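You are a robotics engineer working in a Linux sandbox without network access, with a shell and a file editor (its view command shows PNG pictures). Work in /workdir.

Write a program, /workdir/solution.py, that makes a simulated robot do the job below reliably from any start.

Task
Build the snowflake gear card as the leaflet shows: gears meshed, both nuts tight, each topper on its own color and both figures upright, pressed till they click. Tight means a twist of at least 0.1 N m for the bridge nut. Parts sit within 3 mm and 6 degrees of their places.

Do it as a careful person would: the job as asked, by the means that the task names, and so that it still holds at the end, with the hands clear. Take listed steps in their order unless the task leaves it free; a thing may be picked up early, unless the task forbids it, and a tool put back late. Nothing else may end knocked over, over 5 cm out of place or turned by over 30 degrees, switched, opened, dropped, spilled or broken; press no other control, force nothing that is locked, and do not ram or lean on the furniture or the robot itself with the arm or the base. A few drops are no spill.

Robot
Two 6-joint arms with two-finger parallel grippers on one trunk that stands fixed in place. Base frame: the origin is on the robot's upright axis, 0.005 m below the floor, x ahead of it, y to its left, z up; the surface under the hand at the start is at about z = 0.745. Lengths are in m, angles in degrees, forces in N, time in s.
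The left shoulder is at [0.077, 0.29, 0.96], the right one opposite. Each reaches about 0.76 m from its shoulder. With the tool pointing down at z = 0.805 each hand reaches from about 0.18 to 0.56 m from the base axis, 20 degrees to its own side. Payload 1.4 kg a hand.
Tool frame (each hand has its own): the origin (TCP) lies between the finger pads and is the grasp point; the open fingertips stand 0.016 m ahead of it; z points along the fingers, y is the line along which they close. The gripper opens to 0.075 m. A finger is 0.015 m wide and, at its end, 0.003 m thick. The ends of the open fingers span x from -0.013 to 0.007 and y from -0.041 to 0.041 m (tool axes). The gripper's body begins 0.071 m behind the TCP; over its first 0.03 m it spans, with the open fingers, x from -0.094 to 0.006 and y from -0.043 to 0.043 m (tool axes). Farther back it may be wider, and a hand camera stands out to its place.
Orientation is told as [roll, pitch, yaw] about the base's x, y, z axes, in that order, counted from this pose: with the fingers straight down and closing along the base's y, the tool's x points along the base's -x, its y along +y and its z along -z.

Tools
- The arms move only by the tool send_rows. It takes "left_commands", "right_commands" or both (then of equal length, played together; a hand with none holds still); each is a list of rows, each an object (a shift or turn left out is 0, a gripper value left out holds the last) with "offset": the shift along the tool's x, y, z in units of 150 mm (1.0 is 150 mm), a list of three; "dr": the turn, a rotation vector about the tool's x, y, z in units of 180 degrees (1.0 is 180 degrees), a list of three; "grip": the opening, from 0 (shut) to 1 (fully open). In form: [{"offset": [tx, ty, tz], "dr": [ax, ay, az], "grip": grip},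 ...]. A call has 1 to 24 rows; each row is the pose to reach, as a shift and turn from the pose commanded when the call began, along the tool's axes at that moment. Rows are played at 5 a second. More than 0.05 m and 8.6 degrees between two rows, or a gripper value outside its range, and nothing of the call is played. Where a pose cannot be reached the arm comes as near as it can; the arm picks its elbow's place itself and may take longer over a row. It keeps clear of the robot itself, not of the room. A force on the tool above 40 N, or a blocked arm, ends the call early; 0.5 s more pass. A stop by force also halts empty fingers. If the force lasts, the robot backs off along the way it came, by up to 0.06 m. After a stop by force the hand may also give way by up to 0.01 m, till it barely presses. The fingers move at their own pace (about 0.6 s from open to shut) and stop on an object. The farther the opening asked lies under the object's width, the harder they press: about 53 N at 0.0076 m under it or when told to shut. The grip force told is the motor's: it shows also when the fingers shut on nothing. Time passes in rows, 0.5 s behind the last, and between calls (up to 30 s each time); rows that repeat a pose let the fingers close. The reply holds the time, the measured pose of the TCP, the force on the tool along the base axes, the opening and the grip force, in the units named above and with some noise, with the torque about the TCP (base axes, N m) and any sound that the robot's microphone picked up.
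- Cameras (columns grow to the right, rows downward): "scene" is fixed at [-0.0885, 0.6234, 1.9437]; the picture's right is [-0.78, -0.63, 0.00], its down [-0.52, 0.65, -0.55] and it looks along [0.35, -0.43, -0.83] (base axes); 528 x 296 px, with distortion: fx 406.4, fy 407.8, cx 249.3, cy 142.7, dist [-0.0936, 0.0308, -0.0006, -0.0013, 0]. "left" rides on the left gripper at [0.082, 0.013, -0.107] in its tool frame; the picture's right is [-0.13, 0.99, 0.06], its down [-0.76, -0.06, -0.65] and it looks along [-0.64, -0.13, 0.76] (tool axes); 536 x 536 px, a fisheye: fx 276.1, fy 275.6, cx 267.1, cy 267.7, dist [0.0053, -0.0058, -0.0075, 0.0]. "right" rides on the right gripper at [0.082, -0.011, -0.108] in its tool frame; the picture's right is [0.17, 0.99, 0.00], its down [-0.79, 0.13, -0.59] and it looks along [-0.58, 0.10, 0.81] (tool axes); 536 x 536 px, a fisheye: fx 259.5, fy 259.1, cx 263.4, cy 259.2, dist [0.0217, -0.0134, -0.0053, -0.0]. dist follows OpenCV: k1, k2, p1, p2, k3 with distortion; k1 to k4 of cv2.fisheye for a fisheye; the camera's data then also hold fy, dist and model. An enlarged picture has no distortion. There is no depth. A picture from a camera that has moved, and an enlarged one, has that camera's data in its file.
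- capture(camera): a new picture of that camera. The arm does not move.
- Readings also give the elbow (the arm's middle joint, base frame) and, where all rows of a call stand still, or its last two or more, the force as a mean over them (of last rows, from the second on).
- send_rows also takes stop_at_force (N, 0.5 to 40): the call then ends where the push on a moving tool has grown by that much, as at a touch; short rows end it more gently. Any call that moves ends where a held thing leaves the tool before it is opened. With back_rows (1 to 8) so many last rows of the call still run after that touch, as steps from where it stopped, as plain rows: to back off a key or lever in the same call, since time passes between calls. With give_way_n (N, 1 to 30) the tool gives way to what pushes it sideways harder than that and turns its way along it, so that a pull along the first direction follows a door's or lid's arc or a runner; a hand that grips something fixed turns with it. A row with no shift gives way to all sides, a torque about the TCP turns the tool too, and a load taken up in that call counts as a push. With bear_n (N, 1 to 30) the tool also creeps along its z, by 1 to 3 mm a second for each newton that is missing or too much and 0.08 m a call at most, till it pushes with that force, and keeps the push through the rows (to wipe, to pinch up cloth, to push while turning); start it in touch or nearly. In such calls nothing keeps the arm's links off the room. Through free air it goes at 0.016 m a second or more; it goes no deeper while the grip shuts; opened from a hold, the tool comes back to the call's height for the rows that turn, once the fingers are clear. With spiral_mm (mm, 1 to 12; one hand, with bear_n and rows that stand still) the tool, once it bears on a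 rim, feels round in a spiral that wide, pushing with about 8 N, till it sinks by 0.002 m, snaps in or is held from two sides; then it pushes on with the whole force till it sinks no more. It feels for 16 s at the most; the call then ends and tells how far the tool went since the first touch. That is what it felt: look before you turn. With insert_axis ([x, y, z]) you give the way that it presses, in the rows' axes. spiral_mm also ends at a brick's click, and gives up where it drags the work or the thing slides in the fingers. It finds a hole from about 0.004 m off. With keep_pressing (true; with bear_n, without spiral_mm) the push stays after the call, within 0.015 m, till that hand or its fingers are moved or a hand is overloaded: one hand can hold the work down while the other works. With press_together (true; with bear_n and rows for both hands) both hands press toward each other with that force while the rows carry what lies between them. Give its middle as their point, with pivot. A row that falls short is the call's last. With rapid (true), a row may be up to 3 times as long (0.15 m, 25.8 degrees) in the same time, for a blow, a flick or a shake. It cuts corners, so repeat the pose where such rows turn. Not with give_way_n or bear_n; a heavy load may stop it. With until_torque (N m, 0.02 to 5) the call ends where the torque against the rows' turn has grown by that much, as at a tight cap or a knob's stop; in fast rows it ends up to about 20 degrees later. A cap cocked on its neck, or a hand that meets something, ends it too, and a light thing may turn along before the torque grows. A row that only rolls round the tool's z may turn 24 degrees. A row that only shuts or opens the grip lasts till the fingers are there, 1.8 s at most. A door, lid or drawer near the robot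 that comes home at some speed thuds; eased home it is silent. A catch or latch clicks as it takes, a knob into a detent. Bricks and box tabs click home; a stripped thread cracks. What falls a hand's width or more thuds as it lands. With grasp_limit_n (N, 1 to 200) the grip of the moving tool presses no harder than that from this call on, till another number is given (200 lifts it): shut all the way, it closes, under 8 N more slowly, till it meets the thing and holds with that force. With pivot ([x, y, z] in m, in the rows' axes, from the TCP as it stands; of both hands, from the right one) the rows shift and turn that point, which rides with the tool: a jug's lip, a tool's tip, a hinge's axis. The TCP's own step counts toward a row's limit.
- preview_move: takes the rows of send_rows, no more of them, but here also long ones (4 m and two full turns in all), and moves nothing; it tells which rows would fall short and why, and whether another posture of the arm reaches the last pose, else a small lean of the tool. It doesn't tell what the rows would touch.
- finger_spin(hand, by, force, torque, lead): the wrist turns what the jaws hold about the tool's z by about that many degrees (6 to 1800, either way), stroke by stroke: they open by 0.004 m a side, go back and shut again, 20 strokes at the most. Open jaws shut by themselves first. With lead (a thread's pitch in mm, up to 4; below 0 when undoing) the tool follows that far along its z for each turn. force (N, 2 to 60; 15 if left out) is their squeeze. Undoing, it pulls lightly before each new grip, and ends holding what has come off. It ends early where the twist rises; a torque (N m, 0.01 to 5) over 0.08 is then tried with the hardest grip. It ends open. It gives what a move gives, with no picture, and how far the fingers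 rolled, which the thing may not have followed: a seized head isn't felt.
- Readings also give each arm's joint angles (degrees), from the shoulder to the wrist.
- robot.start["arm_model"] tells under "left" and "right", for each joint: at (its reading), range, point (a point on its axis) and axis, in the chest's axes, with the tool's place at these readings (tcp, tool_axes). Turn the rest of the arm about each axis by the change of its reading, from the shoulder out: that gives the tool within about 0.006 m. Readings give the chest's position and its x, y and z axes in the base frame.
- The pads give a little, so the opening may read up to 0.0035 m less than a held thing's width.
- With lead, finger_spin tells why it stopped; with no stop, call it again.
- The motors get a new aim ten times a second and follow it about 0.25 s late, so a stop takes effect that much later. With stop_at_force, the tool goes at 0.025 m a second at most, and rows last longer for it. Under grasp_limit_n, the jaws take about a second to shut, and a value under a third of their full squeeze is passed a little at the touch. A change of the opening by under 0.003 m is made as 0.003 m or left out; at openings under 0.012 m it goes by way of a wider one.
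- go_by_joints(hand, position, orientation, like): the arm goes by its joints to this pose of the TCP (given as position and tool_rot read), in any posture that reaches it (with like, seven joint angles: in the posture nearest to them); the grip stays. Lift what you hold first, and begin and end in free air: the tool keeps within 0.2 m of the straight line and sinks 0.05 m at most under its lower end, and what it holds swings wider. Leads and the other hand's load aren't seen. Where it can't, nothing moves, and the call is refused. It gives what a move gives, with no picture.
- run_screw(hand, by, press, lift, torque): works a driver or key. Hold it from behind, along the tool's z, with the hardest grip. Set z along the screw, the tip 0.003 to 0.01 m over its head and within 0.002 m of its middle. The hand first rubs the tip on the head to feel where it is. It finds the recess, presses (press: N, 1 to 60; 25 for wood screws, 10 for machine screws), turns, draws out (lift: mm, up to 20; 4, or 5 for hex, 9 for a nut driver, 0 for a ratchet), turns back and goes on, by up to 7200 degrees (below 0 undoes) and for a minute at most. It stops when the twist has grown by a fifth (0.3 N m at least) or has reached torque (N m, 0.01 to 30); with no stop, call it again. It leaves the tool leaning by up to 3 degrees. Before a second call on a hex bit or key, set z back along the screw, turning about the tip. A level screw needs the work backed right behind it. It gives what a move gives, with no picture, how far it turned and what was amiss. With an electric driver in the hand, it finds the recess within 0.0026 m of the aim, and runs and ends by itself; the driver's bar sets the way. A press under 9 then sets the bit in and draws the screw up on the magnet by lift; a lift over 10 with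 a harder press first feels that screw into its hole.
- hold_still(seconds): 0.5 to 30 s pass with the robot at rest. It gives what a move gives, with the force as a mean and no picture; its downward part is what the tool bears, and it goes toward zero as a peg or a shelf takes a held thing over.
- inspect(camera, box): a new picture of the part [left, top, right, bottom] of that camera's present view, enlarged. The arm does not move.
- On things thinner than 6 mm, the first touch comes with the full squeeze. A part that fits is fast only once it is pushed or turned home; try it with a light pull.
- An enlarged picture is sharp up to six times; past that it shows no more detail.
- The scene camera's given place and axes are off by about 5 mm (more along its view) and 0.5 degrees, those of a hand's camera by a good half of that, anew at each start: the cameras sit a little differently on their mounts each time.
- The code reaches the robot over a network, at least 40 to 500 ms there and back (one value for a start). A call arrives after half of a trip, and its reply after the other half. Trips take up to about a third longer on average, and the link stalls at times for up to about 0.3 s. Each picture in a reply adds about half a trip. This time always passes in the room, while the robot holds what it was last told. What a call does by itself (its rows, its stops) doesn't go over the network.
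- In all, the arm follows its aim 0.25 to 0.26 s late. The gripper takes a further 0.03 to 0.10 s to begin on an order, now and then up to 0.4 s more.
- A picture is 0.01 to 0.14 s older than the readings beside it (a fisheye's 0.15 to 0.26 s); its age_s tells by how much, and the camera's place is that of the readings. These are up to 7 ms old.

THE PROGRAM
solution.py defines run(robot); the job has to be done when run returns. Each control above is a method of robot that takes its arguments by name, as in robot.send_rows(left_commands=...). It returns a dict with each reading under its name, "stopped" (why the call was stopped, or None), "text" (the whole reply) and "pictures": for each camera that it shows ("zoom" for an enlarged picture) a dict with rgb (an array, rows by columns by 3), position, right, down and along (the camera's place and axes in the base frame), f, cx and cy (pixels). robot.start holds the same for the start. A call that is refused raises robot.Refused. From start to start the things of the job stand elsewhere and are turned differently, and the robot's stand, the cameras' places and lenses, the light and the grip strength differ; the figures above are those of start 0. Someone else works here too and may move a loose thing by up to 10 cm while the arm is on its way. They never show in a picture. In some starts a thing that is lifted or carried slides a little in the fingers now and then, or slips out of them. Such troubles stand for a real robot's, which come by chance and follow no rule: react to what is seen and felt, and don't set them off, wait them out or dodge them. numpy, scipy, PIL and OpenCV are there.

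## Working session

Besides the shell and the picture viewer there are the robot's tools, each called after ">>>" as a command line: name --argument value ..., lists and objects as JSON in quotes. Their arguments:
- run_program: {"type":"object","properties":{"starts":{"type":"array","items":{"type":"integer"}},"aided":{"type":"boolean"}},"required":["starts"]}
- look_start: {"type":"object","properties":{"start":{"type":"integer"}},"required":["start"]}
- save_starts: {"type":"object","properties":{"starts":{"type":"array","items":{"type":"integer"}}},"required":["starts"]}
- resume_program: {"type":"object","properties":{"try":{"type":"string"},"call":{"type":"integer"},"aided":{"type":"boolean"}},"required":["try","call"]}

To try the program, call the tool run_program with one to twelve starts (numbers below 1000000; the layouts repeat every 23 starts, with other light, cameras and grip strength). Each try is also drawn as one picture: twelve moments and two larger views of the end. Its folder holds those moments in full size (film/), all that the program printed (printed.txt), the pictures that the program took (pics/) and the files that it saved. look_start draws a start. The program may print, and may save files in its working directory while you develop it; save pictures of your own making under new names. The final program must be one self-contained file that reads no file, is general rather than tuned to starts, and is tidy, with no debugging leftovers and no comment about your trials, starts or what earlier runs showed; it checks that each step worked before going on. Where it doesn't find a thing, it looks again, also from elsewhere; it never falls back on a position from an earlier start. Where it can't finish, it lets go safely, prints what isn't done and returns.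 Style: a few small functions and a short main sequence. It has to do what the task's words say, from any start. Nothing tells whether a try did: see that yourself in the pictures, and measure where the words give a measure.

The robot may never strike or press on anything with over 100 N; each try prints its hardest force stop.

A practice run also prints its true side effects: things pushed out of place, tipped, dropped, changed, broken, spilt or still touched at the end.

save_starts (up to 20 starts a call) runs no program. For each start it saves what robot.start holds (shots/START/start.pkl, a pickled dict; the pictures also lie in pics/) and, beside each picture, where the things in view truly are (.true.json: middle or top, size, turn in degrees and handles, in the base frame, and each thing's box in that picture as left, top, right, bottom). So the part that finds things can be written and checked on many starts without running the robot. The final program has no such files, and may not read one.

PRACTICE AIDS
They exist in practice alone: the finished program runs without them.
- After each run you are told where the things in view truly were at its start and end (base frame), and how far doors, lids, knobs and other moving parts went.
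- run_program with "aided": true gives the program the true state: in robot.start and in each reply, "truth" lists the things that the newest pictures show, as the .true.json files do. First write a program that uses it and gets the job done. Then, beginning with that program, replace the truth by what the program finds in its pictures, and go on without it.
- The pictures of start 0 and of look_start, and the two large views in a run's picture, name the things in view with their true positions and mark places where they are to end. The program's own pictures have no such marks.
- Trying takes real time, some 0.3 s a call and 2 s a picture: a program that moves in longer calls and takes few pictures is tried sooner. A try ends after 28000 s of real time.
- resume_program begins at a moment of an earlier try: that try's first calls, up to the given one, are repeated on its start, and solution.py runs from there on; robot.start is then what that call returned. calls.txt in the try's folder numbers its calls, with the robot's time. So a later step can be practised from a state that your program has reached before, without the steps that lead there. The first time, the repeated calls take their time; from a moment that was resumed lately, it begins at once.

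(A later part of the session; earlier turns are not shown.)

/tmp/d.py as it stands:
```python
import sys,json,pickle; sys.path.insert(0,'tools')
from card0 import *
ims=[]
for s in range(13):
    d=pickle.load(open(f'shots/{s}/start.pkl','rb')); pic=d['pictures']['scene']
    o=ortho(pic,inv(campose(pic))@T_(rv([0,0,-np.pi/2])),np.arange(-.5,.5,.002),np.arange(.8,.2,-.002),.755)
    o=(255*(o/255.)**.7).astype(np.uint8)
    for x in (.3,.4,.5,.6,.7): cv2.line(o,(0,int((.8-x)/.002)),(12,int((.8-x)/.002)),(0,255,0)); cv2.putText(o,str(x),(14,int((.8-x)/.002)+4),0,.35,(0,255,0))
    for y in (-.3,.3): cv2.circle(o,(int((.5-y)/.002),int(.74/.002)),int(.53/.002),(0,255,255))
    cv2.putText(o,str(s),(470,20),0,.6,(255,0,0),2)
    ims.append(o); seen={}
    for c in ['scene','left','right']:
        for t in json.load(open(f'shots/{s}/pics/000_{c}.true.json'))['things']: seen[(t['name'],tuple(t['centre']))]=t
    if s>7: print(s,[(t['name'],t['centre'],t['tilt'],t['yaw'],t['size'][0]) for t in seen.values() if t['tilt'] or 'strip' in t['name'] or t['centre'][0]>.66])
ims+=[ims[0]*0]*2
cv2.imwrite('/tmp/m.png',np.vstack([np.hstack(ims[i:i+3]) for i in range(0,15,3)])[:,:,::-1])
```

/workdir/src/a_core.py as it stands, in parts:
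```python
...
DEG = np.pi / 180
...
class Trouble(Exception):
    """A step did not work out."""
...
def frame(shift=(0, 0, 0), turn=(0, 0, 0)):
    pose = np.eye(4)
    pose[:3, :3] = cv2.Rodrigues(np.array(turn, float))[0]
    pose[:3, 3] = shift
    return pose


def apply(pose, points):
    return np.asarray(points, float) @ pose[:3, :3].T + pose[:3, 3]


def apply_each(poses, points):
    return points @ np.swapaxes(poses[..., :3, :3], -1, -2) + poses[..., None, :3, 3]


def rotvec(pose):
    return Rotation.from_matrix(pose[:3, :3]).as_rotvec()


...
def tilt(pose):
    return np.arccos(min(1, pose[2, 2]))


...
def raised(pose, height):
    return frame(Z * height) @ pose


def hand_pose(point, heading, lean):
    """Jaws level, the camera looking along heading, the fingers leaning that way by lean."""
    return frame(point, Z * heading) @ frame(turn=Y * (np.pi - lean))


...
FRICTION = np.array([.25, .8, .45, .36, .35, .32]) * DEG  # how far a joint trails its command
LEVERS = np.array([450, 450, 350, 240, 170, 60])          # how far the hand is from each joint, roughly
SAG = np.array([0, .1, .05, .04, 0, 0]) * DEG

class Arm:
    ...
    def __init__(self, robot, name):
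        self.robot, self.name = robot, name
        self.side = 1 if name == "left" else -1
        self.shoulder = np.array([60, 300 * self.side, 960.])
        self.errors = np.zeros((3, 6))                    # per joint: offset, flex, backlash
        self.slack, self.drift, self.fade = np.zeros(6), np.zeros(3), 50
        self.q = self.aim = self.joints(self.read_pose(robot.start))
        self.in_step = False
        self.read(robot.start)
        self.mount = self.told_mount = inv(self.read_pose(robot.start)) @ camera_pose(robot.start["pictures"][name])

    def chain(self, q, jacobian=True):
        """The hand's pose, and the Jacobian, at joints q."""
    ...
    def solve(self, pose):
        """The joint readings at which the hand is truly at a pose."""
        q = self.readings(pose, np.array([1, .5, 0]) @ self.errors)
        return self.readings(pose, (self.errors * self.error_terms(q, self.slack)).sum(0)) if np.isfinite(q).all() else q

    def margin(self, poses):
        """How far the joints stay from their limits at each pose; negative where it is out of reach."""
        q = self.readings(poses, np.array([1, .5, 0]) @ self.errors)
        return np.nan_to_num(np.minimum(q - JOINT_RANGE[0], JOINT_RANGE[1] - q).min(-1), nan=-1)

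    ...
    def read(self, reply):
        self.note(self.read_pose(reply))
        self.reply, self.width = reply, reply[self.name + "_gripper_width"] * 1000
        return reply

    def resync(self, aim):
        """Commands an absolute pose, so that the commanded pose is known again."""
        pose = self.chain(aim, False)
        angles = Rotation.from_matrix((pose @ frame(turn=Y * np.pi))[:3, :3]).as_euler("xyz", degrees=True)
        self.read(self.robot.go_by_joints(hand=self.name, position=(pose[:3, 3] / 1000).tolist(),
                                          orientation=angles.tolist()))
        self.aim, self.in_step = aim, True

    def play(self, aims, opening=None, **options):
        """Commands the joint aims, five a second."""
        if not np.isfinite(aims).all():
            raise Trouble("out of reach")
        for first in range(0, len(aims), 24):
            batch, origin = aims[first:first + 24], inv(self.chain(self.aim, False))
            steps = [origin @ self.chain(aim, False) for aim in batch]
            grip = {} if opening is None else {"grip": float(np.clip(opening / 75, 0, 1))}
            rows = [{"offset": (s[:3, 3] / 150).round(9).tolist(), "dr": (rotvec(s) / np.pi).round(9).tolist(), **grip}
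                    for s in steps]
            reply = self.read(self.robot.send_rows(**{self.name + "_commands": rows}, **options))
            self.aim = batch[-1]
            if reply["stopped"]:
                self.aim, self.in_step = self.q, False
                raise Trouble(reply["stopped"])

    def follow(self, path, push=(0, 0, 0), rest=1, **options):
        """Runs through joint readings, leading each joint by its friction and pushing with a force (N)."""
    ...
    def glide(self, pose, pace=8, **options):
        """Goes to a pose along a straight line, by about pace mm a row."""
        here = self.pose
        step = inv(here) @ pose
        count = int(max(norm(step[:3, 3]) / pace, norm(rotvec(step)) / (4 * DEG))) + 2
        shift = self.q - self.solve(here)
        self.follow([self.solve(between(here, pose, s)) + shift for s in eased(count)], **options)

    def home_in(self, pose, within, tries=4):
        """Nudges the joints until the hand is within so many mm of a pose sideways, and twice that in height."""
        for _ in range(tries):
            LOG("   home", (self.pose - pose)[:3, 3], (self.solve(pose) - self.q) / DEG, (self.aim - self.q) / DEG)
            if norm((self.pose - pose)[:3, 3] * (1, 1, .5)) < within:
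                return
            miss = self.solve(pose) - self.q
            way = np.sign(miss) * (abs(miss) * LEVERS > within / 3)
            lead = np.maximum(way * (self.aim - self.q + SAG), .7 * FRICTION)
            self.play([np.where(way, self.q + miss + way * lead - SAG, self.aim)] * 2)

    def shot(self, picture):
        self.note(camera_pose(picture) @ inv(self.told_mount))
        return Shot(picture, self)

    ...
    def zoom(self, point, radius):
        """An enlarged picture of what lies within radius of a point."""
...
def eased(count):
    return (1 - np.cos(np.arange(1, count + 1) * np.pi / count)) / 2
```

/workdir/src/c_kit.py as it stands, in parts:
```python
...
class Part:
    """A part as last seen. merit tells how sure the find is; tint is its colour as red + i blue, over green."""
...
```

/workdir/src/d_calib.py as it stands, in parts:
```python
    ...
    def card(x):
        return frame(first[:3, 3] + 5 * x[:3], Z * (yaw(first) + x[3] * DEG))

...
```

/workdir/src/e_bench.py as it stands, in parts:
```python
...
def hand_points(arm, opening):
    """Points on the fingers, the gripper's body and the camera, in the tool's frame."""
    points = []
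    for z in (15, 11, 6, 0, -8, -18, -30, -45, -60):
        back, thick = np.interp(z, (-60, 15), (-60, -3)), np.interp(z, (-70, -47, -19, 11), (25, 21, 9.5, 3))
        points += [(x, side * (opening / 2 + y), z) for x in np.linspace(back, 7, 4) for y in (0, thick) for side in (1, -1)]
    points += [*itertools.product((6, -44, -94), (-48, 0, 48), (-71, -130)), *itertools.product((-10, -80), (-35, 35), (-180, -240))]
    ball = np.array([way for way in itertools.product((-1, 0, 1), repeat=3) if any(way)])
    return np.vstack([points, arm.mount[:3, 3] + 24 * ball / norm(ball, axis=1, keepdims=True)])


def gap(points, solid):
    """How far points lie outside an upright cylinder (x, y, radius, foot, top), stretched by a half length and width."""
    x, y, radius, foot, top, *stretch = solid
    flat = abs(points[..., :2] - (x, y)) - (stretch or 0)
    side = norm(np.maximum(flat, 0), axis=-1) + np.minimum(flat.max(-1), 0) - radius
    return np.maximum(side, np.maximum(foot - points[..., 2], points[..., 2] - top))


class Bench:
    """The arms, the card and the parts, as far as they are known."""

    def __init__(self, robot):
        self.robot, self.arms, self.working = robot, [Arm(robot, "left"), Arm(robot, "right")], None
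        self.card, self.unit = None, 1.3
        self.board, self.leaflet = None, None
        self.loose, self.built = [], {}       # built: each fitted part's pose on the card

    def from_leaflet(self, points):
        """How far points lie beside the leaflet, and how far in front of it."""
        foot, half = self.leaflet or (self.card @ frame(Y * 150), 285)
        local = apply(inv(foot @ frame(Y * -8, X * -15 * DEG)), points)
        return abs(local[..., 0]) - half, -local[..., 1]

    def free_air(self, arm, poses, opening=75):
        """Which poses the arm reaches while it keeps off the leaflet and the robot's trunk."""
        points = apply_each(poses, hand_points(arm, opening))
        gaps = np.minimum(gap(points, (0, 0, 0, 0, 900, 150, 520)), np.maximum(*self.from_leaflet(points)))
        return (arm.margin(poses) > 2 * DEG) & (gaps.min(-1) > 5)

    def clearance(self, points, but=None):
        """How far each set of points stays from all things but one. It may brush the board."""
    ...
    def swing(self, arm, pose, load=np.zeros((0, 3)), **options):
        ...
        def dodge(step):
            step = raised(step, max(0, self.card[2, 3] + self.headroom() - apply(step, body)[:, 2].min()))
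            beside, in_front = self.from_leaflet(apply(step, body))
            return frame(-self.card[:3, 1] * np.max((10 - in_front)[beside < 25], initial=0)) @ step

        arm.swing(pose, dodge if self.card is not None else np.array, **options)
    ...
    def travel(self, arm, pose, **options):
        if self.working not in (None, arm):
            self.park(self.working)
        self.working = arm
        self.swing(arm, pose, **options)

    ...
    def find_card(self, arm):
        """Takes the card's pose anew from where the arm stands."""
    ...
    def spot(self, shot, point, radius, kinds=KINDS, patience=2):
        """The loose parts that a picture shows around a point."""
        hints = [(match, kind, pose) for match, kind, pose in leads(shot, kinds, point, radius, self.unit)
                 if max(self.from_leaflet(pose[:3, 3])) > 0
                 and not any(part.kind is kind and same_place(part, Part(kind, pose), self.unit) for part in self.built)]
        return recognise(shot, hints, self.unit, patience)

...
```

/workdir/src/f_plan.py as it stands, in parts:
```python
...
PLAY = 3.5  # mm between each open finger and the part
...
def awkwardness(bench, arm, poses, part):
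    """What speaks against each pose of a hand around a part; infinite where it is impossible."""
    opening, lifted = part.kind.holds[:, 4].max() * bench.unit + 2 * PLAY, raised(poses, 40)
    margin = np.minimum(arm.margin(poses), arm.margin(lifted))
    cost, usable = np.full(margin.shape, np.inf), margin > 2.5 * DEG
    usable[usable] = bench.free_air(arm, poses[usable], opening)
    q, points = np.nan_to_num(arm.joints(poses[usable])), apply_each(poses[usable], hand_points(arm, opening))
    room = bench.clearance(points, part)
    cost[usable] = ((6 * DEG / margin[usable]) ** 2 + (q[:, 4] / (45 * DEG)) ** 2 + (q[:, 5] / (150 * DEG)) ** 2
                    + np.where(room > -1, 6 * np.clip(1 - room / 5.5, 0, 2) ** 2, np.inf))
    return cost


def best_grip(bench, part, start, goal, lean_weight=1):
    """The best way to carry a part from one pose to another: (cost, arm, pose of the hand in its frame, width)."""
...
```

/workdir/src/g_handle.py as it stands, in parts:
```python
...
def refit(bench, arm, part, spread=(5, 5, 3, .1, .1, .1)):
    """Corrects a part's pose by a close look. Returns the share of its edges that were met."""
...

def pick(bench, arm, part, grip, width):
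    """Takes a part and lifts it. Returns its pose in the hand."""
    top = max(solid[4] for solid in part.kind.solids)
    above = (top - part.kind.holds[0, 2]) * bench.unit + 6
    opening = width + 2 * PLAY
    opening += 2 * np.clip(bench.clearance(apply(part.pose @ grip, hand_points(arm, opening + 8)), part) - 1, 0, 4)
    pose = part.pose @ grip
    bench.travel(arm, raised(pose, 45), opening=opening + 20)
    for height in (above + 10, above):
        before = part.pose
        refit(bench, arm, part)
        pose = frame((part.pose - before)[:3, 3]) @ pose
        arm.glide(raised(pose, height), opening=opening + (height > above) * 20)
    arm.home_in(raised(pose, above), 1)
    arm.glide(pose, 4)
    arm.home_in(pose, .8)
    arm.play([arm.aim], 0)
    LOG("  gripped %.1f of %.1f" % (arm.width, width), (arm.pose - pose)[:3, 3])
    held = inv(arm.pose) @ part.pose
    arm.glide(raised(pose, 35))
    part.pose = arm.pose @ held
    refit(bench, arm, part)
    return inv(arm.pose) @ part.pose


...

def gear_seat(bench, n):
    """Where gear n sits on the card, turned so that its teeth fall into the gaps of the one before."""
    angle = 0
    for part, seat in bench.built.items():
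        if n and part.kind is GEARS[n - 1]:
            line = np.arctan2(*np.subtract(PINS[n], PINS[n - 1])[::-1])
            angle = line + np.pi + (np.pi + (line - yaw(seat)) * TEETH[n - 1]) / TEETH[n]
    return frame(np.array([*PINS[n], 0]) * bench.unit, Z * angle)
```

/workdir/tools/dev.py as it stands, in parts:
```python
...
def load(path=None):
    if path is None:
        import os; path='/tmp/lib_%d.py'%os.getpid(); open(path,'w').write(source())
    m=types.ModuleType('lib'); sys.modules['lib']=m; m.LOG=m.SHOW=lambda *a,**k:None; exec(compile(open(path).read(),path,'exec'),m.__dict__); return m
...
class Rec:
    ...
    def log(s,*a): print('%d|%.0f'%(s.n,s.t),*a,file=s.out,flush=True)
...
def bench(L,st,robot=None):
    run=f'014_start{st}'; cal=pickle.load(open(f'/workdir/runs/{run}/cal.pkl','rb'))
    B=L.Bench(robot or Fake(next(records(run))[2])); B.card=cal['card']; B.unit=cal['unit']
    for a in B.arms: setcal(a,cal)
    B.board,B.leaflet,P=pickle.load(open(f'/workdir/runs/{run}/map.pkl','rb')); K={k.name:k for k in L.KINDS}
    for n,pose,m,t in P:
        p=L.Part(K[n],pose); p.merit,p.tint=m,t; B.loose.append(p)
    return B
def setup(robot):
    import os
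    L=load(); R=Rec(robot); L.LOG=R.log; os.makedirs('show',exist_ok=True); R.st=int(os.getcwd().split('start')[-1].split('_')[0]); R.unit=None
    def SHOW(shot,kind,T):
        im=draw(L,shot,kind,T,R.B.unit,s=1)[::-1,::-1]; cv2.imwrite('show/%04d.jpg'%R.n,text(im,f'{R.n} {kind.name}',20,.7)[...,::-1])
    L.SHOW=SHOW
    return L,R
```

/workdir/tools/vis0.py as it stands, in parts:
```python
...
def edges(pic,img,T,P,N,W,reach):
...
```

```bash
cd /workdir && python - <<'E'
s=open('src/e_bench.py').read()
s=s.replace("arm.mount[:3, 3] + 24 * ball","apply(arm.mount, -12 * Z) + 25 * ball")
s=s.replace('''class Bench:''','''def body_gap(arm, poses):
    """How far a hand stays from the robot's mounting plate and shoulders."""
    balls = apply_each(poses, np.array([(-11, 18, -53), (-11, -18, -53), (-73, 38, -72), (-73, -38, -72), apply(arm.mount, -20 * Z)]))
    solids = [(0, 0, 0, 800, 862, 150, 520), (60, 300, 62, 800, 1000), (60, -300, 62, 800, 1000)]
    return np.min([gap(balls, solid) - (62, 62, 42, 42, 28) for solid in solids], (0, -1))


class Bench:''')
s=s.replace('''        points = apply_each(poses, hand_points(arm, opening))
        gaps = np.minimum(gap(points, (0, 0, 0, 0, 900, 150, 520)), np.maximum(*self.from_leaflet(points)))
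        return (arm.margin(poses) > 2 * DEG) & (gaps.min(-1) > 5)
''','''        leaflet = np.maximum(*self.from_leaflet(apply_each(poses, hand_points(arm, opening)))).min(-1)
        return (arm.margin(poses) > 2 * DEG) & (leaflet > 5) & (body_gap(arm, poses) > 5)
''').replace("the robot's trunk","the robot's body")
s=s.replace('''            return frame(-self.card[:3, 1] * np.max((10 - in_front)[beside < 25], initial=0)) @ step
''','''            back, forth = np.max((10 - in_front)[beside < 25], initial=0), max(0, 15 - body_gap(arm, step))
            return frame(X * forth - self.card[:3, 1] * back) @ step
''')
open('src/e_bench.py','w').write(s)

s=open('src/a_core.py').read()
a=s.index('    def home_in'); b=s.index('    def shot(self')
s=s[:a]+'''    def lower(self, pose, height, bias=(0, 0, 0), pace=2, **options):
        """Comes straight down to a pose from that height, aiming off by bias. Returns by how much it missed."""
        heights = height * np.r_[1, 1, 1 - eased(int(height / pace) + 2)]
        self.follow([self.solve(frame(Z * step + bias) @ pose) for step in heights], **options)
        LOG("   lower %.0f" % height, (self.pose - pose)[:3, 3], "bias", np.array(bias), self.reply[self.name + "_wrist_force"])
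        return (self.pose - pose)[:3, 3]

'''+s[b:]
s=s.replace('''            self.aim = batch[-1]
            if reply["stopped"]:
                self.aim, self.in_step = self.q, False
                raise Trouble(reply["stopped"])
''','''            self.aim = batch[-1]
            if reply["stopped"] or "out of reach" in reply["text"]:
                self.resync(self.q)
                raise Trouble(reply["stopped"] or "out of reach")
''').replace("        self.aim, self.in_step = aim, True\n","        self.aim = aim\n").replace("        self.in_step = False\n","")
s=s.replace('''        for first in range(0, len(aims), 24):''','''        aims = [step for a, b in zip([self.aim] + aims, aims)
                for step in np.linspace(a, b, int(np.max(norm((self.chain(a)[1] @ (b - a)).reshape(2, 3), axis=1) / (40, .14))) + 2)[1:]]
        for first in range(0, len(aims), 24):''')
s=s.replace('LEVERS = np.array([450, 450, 350, 240, 170, 60])          # how far the hand is from each joint, roughly\n','')
open('src/a_core.py','w').write(s)

s=open('src/f_plan.py').read()
s=s.replace('''    cost[usable] = ((6 * DEG / margin[usable]) ** 2 + (q[:, 4] / (45 * DEG)) ** 2 + (q[:, 5] / (150 * DEG)) ** 2
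''','''    cost[usable] = ((6 * DEG / margin[usable]) ** 2 + ((q[:, [0, 4, 5]] / DEG / (80, 45, 150)) ** 2).sum(1)
                    + 10 / body_gap(arm, poses[usable])
''')
open('src/f_plan.py','w').write(s)

s=open('src/g_handle.py').read()
a=s.index('def pick'); b=s.index('def gear_seat')
s=s[:a]+'''def refind(bench, arm, part, radius):
    """Finds a loose part again within radius of where it was."""
    mark = apply(part.pose, part.kind.mark * bench.unit)
    if part.kind is STRIP:
        return refit(bench, arm, part) > .6
    finds = bench.spot(arm.zoom(mark, radius + 25), mark, radius + 35, [part.kind])
    finds = [find for find in finds if norm((find.pose - part.pose)[:2, 3]) < radius]
    LOG("  refind", [(round(f.merit, 2), round(tilt(f.pose) / DEG)) for f in finds])
    if finds:
        part.pose = min((find.pose for find in finds), key=lambda pose: norm((pose - part.pose)[:2, 3]))
    return bool(finds)


def pick(bench, part, goal):
    """Takes a part in a way that suits its goal, and lifts it. Returns the arm and the part's pose in its hand."""
    _, arm, grip, width = best_grip(bench, part, part.pose, goal)
    bench.travel(arm, raised(part.pose @ grip, 45), opening=75)
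    if not refind(bench, arm, part, 15):
        raise Trouble("the part has gone")
    cost, arm, grip, width = best_grip(bench, part, part.pose, goal)
    LOG("PICK", part.kind.name, "%.1f" % cost, arm.name, "lean %.0f" % (np.arcsin(-grip[2, 0]) / DEG))
    above = (max(solid[4] for solid in part.kind.solids) - part.kind.holds[0, 2]) * bench.unit + 7
    pose, opening = part.pose @ grip, width + 2 * PLAY
    opening += 2 * np.clip(bench.clearance(apply(pose, hand_points(arm, opening + 8)), part) - 1, 0, 4)
    bench.travel(arm, raised(pose, above + 12), opening=opening + 20)
    before = part.pose
    refit(bench, arm, part)
    pose = part.pose @ grip if part.kind.period > np.pi else frame((part.pose - before)[:3, 3]) @ pose
    arm.glide(raised(pose, above), opening=opening)
    miss = arm.lower(pose, above, pace=3)
    if norm(miss) > 1.8:
        arm.lower(pose, 6, -.8 * miss)
    arm.play([arm.aim], 0)
    LOG("  gripped %.1f of %.1f" % (arm.width, width), (arm.pose - pose)[:3, 3])
    held = inv(arm.pose) @ part.pose
    arm.glide(raised(pose, 35))
    part.pose = arm.pose @ held
    refit(bench, arm, part)
    LOG("  held vs plan", (inv(arm.pose) @ part.pose - inv(grip))[:3, 3], rotvec(grip @ inv(arm.pose) @ part.pose) / DEG)
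    return arm, inv(arm.pose) @ part.pose


def place(bench, arm, part, held, seat, depth):
    """Sets a held part down on its seat on the card, which it slides onto for depth mm."""
    turns = [frame(turn=Z * angle) for angle in np.arange(0, 2 * np.pi - .01, part.kind.period or 10 * DEG)]
    seats = seat @ np.array(turns)
    seat = seats[awkwardness(bench, arm, bench.card @ seats @ inv(held), part).argmin()]
    bench.travel(arm, raised(bench.card @ seat, depth + 20) @ inv(held), load=apply(held, part.kind.edges[:, :3] * (1, 1, 0) * bench.unit))

    def look(name):
        bench.find_card(arm)
        part.pose = arm.pose @ held
        refit(bench, arm, part, (2, 2, 2, .03, .03, .05))
        LOG("  " + name, (inv(bench.card) @ part.pose - seat)[:3, 3], rotvec(inv(bench.card @ seat) @ part.pose) / DEG)
        return inv(arm.pose) @ part.pose

    held = look("far")
    arm.glide(raised(bench.card @ seat, depth + 5) @ inv(held), 5)
    held = look("near")
    pose, bias = bench.card @ seat @ inv(held), -1.5 * Z
    for attempt in range(5):
        miss = arm.lower(pose, depth + 5, bias)
        if miss[2] < 2:
            break
        bias = bias - miss * (.8, .8, 0)
    held = look("HELD")
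    return look


def let_go(bench, arm, part, look):
    arm.play([arm.aim], arm.width + 9)
    look("FREE")
    arm.glide(raised(arm.pose, 40))
    bench.loose.remove(part)
    bench.built[part] = inv(bench.card) @ part.pose


'''+s[b:]
open('src/g_handle.py','w').write(s)

s=open('tools/dev.py').read()
s+='''def save_state(R,B,extra=None):
    P=lambda p:(p.kind.name,{k:v for k,v in p.__dict__.items() if k!='kind'})
    pickle.dump(dict(st=R.st,n=R.n,card=B.card,loose=[P(p) for p in B.loose],built=[(P(p),s) for p,s in B.built.items()],working=B.arms.index(B.working),extra=extra,
        arms=[{k:getattr(a,k) for k in('q','aim','slack','width')} for a in B.arms]),open('state_%d.pkl'%R.n,'wb')); R.log('STATE',R.n)
def load_state(L,R,path):
    S=pickle.load(open(path,'rb')); B=bench(L,S['st']); R.start=B.robot.start; B.robot=R; R.n=S['n']; K={k.name:k for k in L.KINDS}
    def P(x): p=L.Part(K[x[0]],None); p.__dict__.update(x[1]); return p
    for a,d in zip(B.arms,S['arms']): a.robot=R; a.__dict__.update(d)
    B.card=S['card']; B.loose=[P(x) for x in S['loose']]; B.built={P(x):s for x,s in S['built']}; B.working=B.arms[S['working']]; R.B=B
    return B,S['extra']
'''
open('tools/dev.py','w').write(s)
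E
cat > solution.py <<'E'
import sys; sys.path.insert(0,'/workdir/tools')
from dev import *
def run(robot):
    L,R=setup(robot); D=L.DEG; inv=np.linalg.inv
    B=R.B=bench(L,R.st,R); u=B.unit
    for a in B.arms: a.resync(a.solve(L.hand_pose((300,420*a.side,960),25*D*a.side,0)))
    def do(kind,seat,depth):
        p=min([p for p in B.loose if p.kind is kind],key=lambda p:L.best_grip(B,p,p.pose,B.card@seat)[0])
        a,held=L.pick(B,p,B.card@seat); L.let_go(B,a,p,L.place(B,a,p,held,seat,depth*u)); save_state(R,B)
    try:
        for n in range(6): do(L.GEARS[n],L.gear_seat(B,n),9.6)
        for s in L.STUDS: do(L.SPACER,L.frame(np.array([*s,0])*u),22.2)
        do(L.STRIP,L.frame(np.array([0,20.2,9.3])*u),12.9)
    except Exception: R.log(traceback.format_exc())
E
cat > tools/last.sh <<'E'
#!/bin/bash
r=$(ls -td /workdir/runs/*/ | head -1); echo $r; grep -vE "${1:-NOTHING}" $r/log.txt | cut -c1-${W:-170} | sed 's/  */ /g' | head -${N:-150}
E
chmod +x tools/last.sh
```

```text
(no output)
```

>>> run_program --starts '[12]'

```text
start 12: the program ran to its end; ended at 52 s after 29 calls; force stops 0; side effects: none; picture: runs/018_start12/film.png
truly, at the start (base frame, m): red gear middle [0.304, 0.059, 0.765], turned -157.0 degrees; green gear middle [0.326, 0.273, 0.764], turned -24.0 degrees; yellow gear middle [0.236, 0.202, 0.763], turned -141.0 degrees; blue gear middle [0.534, 0.209, 0.765], turned 113.0 degrees; pink gear middle [0.509, 0.147, 0.765], turned -130.0 degrees; teal gear middle [0.356, 0.194, 0.765], turned -130.0 degrees; steel spacer middle [0.399, 0.247, 0.759], turned 81.0 degrees; steel spacer middle [0.325, -0.073, 0.759], turned 178.0 degrees; white bridge strip middle [0.258, -0.144, 0.763], turned -90.0 degrees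; red snowflake topper middle [0.327, -0.252, 0.764], turned -32.0 degrees; green snowflake topper middle [0.532, -0.262, 0.759], turned 132.0 degrees; yellow snowflake topper middle [0.522, -0.317, 0.759], turned -114.0 degrees; blue snowflake topper middle [0.525, -0.057, 0.759], turned -155.0 degrees; pink snowflake topper middle [0.198, -0.363, 0.753], turned -104.0 degrees; teal snowflake topper middle [0.544, -0.098, 0.759], turned -72.0 degrees; bridge nut middle [0.272, -0.389, 0.759], turned 85.0 degrees
truly, at the end (base frame, m): red gear middle [0.468, -0.007, 0.771], turned 168.0 degrees; green gear middle [0.326, 0.273, 0.764], turned -24.0 degrees; yellow gear middle [0.236, 0.202, 0.763], turned -141.0 degrees; blue gear middle [0.534, 0.209, 0.765], turned 113.0 degrees; pink gear middle [0.509, 0.147, 0.765], turned -130.0 degrees; teal gear middle [0.356, 0.194, 0.765], turned -130.0 degrees; steel spacer middle [0.399, 0.247, 0.759], turned 81.0 degrees; steel spacer middle [0.325, -0.073, 0.759], turned 178.0 degrees; white bridge strip middle [0.258, -0.144, 0.763], turned -90.0 degrees; red snowflake topper middle [0.327, -0.252, 0.764], turned -32.0 degrees; green snowflake topper middle [0.532, -0.262, 0.759], turned 132.0 degrees; yellow snowflake topper middle [0.522, -0.317, 0.759], turned -114.0 degrees; blue snowflake topper middle [0.525, -0.057, 0.759], turned -155.0 degrees; pink snowflake topper middle [0.198, -0.363, 0.753], turned -104.0 degrees; teal snowflake topper middle [0.544, -0.098, 0.759], turned -72.0 degrees; bridge nut middle [0.272, -0.389, 0.759], turned 85.0 degrees
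```

```bash
cd /workdir && tools/last.sh "card 0.[789]|refit 0.[89]| far | near "
```

```text
/workdir/runs/018_start12/
5|12 refind [(np.float64(0.32), 0)]
5|12 PICK red gear 1.1 right lean 15
9|20 lower 24 [-0.09 0.45 0.98] bias [0 0 0] [0.1, -0.4, 0.9]
10|21 gripped 10.6 of 11.9 [-0.36 0.14 -0.4 ]
12|23 held vs plan [-0.15 0.37 -0.75] [-0.26 0.12 -0.46]
19|35 lower 17 [0.57 0.56 0.86] bias [-0. -0. -1.5] [-0.6, 0.5, 2.0]
21|35 HELD [-0.35 0.17 0.6 ] [0.14 0.25 0.01]
24|37 FREE [-0.47 0.44 -0.03] [-0.03 -0. 0.16]
25|40 STATE 25
29|52 refind []
29|52 Traceback (most recent call last):
 File "solution.py", line 11, in run
 for n in range(6): do(L.GEARS[n],L.gear_seat(B,n),9.6)
 ~~^^^^^^^^^^^^^^^^^^^^^^^^^^^^^^^^^
 File "solution.py", line 9, in do
 a,held=L.pick(B,p,B.card@seat); L.let_go(B,a,p,L.place(B,a,p,held,seat,depth*u)); save_state(R,B)
 ~~~~~~^^^^^^^^^^^^^^^^^
 File "/tmp/lib_4187.py", line 1000, in pick
 raise Trouble("the part has gone")
lib.Trouble: the part has gone
```

```bash
cd /workdir && ls -la . src tools runs && wc -l src/*.py tools/* && cat solution.py && cat tools/dev.py
```

```text
.:
total 36
drwxr-xr-x  8 agent agent 4096 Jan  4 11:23 .
drwxr-xr-x 22 root  root  4096 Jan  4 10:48 ..
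drwxr-xr-x  2 agent agent 4096 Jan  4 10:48 pics
drwxr-xr-x 40 agent agent 4096 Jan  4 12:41 runs
drwxr-xr-x 15 agent agent 4096 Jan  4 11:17 shots
-rw-r--r--  1 agent agent  751 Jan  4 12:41 solution.py
drwxr-xr-x  2 agent agent 4096 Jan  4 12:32 src
drwxr-xr-x  3 agent agent 4096 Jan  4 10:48 start0
drwxr-xr-x  3 agent agent 4096 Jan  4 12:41 tools

runs:
total 160
drwxr-xr-x 40 agent agent 4096 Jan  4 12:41 .
drwxr-xr-x  8 agent agent 4096 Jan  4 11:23 ..
drwxr-xr-x  2 agent agent 4096 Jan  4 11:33 002_start0
drwxr-xr-x  3 agent agent 4096 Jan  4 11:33 003_start0
drwxr-xr-x  3 agent agent 4096 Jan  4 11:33 004_start0
drwxr-xr-x  3 agent agent 4096 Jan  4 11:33 005_start0
drwxr-xr-x  3 agent agent 4096 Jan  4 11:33 005_start1
drwxr-xr-x  3 agent agent 4096 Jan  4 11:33 005_start2
drwxr-xr-x  3 agent agent 4096 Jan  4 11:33 006_start0
drwxr-xr-x  3 agent agent 4096 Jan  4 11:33 006_start1
drwxr-xr-x  3 agent agent 4096 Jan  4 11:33 006_start2
drwxr-xr-x  4 agent agent 4096 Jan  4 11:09 007_start0
drwxr-xr-x  4 agent agent 4096 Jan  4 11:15 008_start0
drwxr-xr-x  3 agent agent 4096 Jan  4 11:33 012_start0
drwxr-xr-x  3 agent agent 4096 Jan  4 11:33 012_start1
drwxr-xr-x  3 agent agent 4096 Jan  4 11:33 012_start10
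drwxr-xr-x  3 agent agent 4096 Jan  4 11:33 012_start11
drwxr-xr-x  3 agent agent 4096 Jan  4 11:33 012_start2
drwxr-xr-x  3 agent agent 4096 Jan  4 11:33 012_start3
drwxr-xr-x  3 agent agent 4096 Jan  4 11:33 012_start4
drwxr-xr-x  3 agent agent 4096 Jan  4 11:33 012_start6
drwxr-xr-x  3 agent agent 4096 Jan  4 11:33 012_start7
drwxr-xr-x  3 agent agent 4096 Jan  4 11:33 012_start8
drwxr-xr-x  4 agent agent 4096 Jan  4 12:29 013_start0
lrwxrwxrwx  1 agent agent   10 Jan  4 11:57 014_start0 -> 013_start0
drwxr-xr-x  3 agent agent 4096 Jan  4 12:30 014_start1
drwxr-xr-x  3 agent agent 4096 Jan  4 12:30 014_start10
drwxr-xr-x  3 agent agent 4096 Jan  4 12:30 014_start11
drwxr-xr-x  3 agent agent 4096 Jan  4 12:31 014_start12
drwxr-xr-x  3 agent agent 4096 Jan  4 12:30 014_start2
drwxr-xr-x  3 agent agent 4096 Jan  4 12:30 014_start3
drwxr-xr-x  3 agent agent 4096 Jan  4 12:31 014_start4
drwxr-xr-x  3 agent agent 4096 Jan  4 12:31 014_start5
drwxr-xr-x  3 agent agent 4096 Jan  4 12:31 014_start6
drwxr-xr-x  3 agent agent 4096 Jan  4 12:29 014_start7
drwxr-xr-x  3 agent agent 4096 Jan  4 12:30 014_start8
drwxr-xr-x  3 agent agent 4096 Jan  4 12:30 014_start9
drwxr-xr-x  4 agent agent 4096 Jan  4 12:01 015_start5
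drwxr-xr-x  5 agent agent 4096 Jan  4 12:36 016_start12
drwxr-xr-x  5 agent agent 4096 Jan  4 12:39 017_start12
drwxr-xr-x  5 agent agent 4096 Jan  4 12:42 018_start12

src:
total 76
drwxr-xr-x 2 agent agent  4096 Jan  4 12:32 .
drwxr-xr-x 8 agent agent  4096 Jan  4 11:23 ..
-rw-r--r-- 1 agent agent 11761 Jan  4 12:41 a_core.py
-rw-r--r-- 1 agent agent 10553 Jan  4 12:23 b_vision.py
-rw-r--r-- 1 agent agent 12744 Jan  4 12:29 c_kit.py
-rw-r--r-- 1 agent agent  2954 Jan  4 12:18 d_calib.py
-rw-r--r-- 1 agent agent  9713 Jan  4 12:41 e_bench.py
-rw-r--r-- 1 agent agent  2560 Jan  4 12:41 f_plan.py
-rw-r--r-- 1 agent agent  4996 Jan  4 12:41 g_handle.py

tools:
total 48
drwxr-xr-x 3 agent agent 4096 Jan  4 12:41 .
drwxr-xr-x 8 agent agent 4096 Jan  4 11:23 ..
drwxr-xr-x 2 agent agent 4096 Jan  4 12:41 __pycache__
-rw-r--r-- 1 agent agent 2586 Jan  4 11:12 card0.py
-rw-r--r-- 1 agent agent 6508 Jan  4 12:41 dev.py
-rw-r--r-- 1 agent agent 1870 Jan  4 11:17 kin.py
-rwxr-xr-x 1 agent agent  153 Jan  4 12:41 last.sh
-rw-r--r-- 1 agent agent  679 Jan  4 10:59 mont.py
-rw-r--r-- 1 agent agent 1909 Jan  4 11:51 param.py
-rw-r--r-- 1 agent agent  364 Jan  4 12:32 show.py
-rw-r--r-- 1 agent agent 2608 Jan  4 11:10 vis0.py
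    258 src/a_core.py
    201 src/b_vision.py
    225 src/c_kit.py
     53 src/d_calib.py
    179 src/e_bench.py
     46 src/f_plan.py
    106 src/g_handle.py
      0 tools/__pycache__
     42 tools/card0.py
    107 tools/dev.py
     37 tools/kin.py
      2 tools/last.sh
     14 tools/mont.py
     31 tools/param.py
      5 tools/show.py
     49 tools/vis0.py
   1355 totalwc: tools/__pycache__: Is a directory
```

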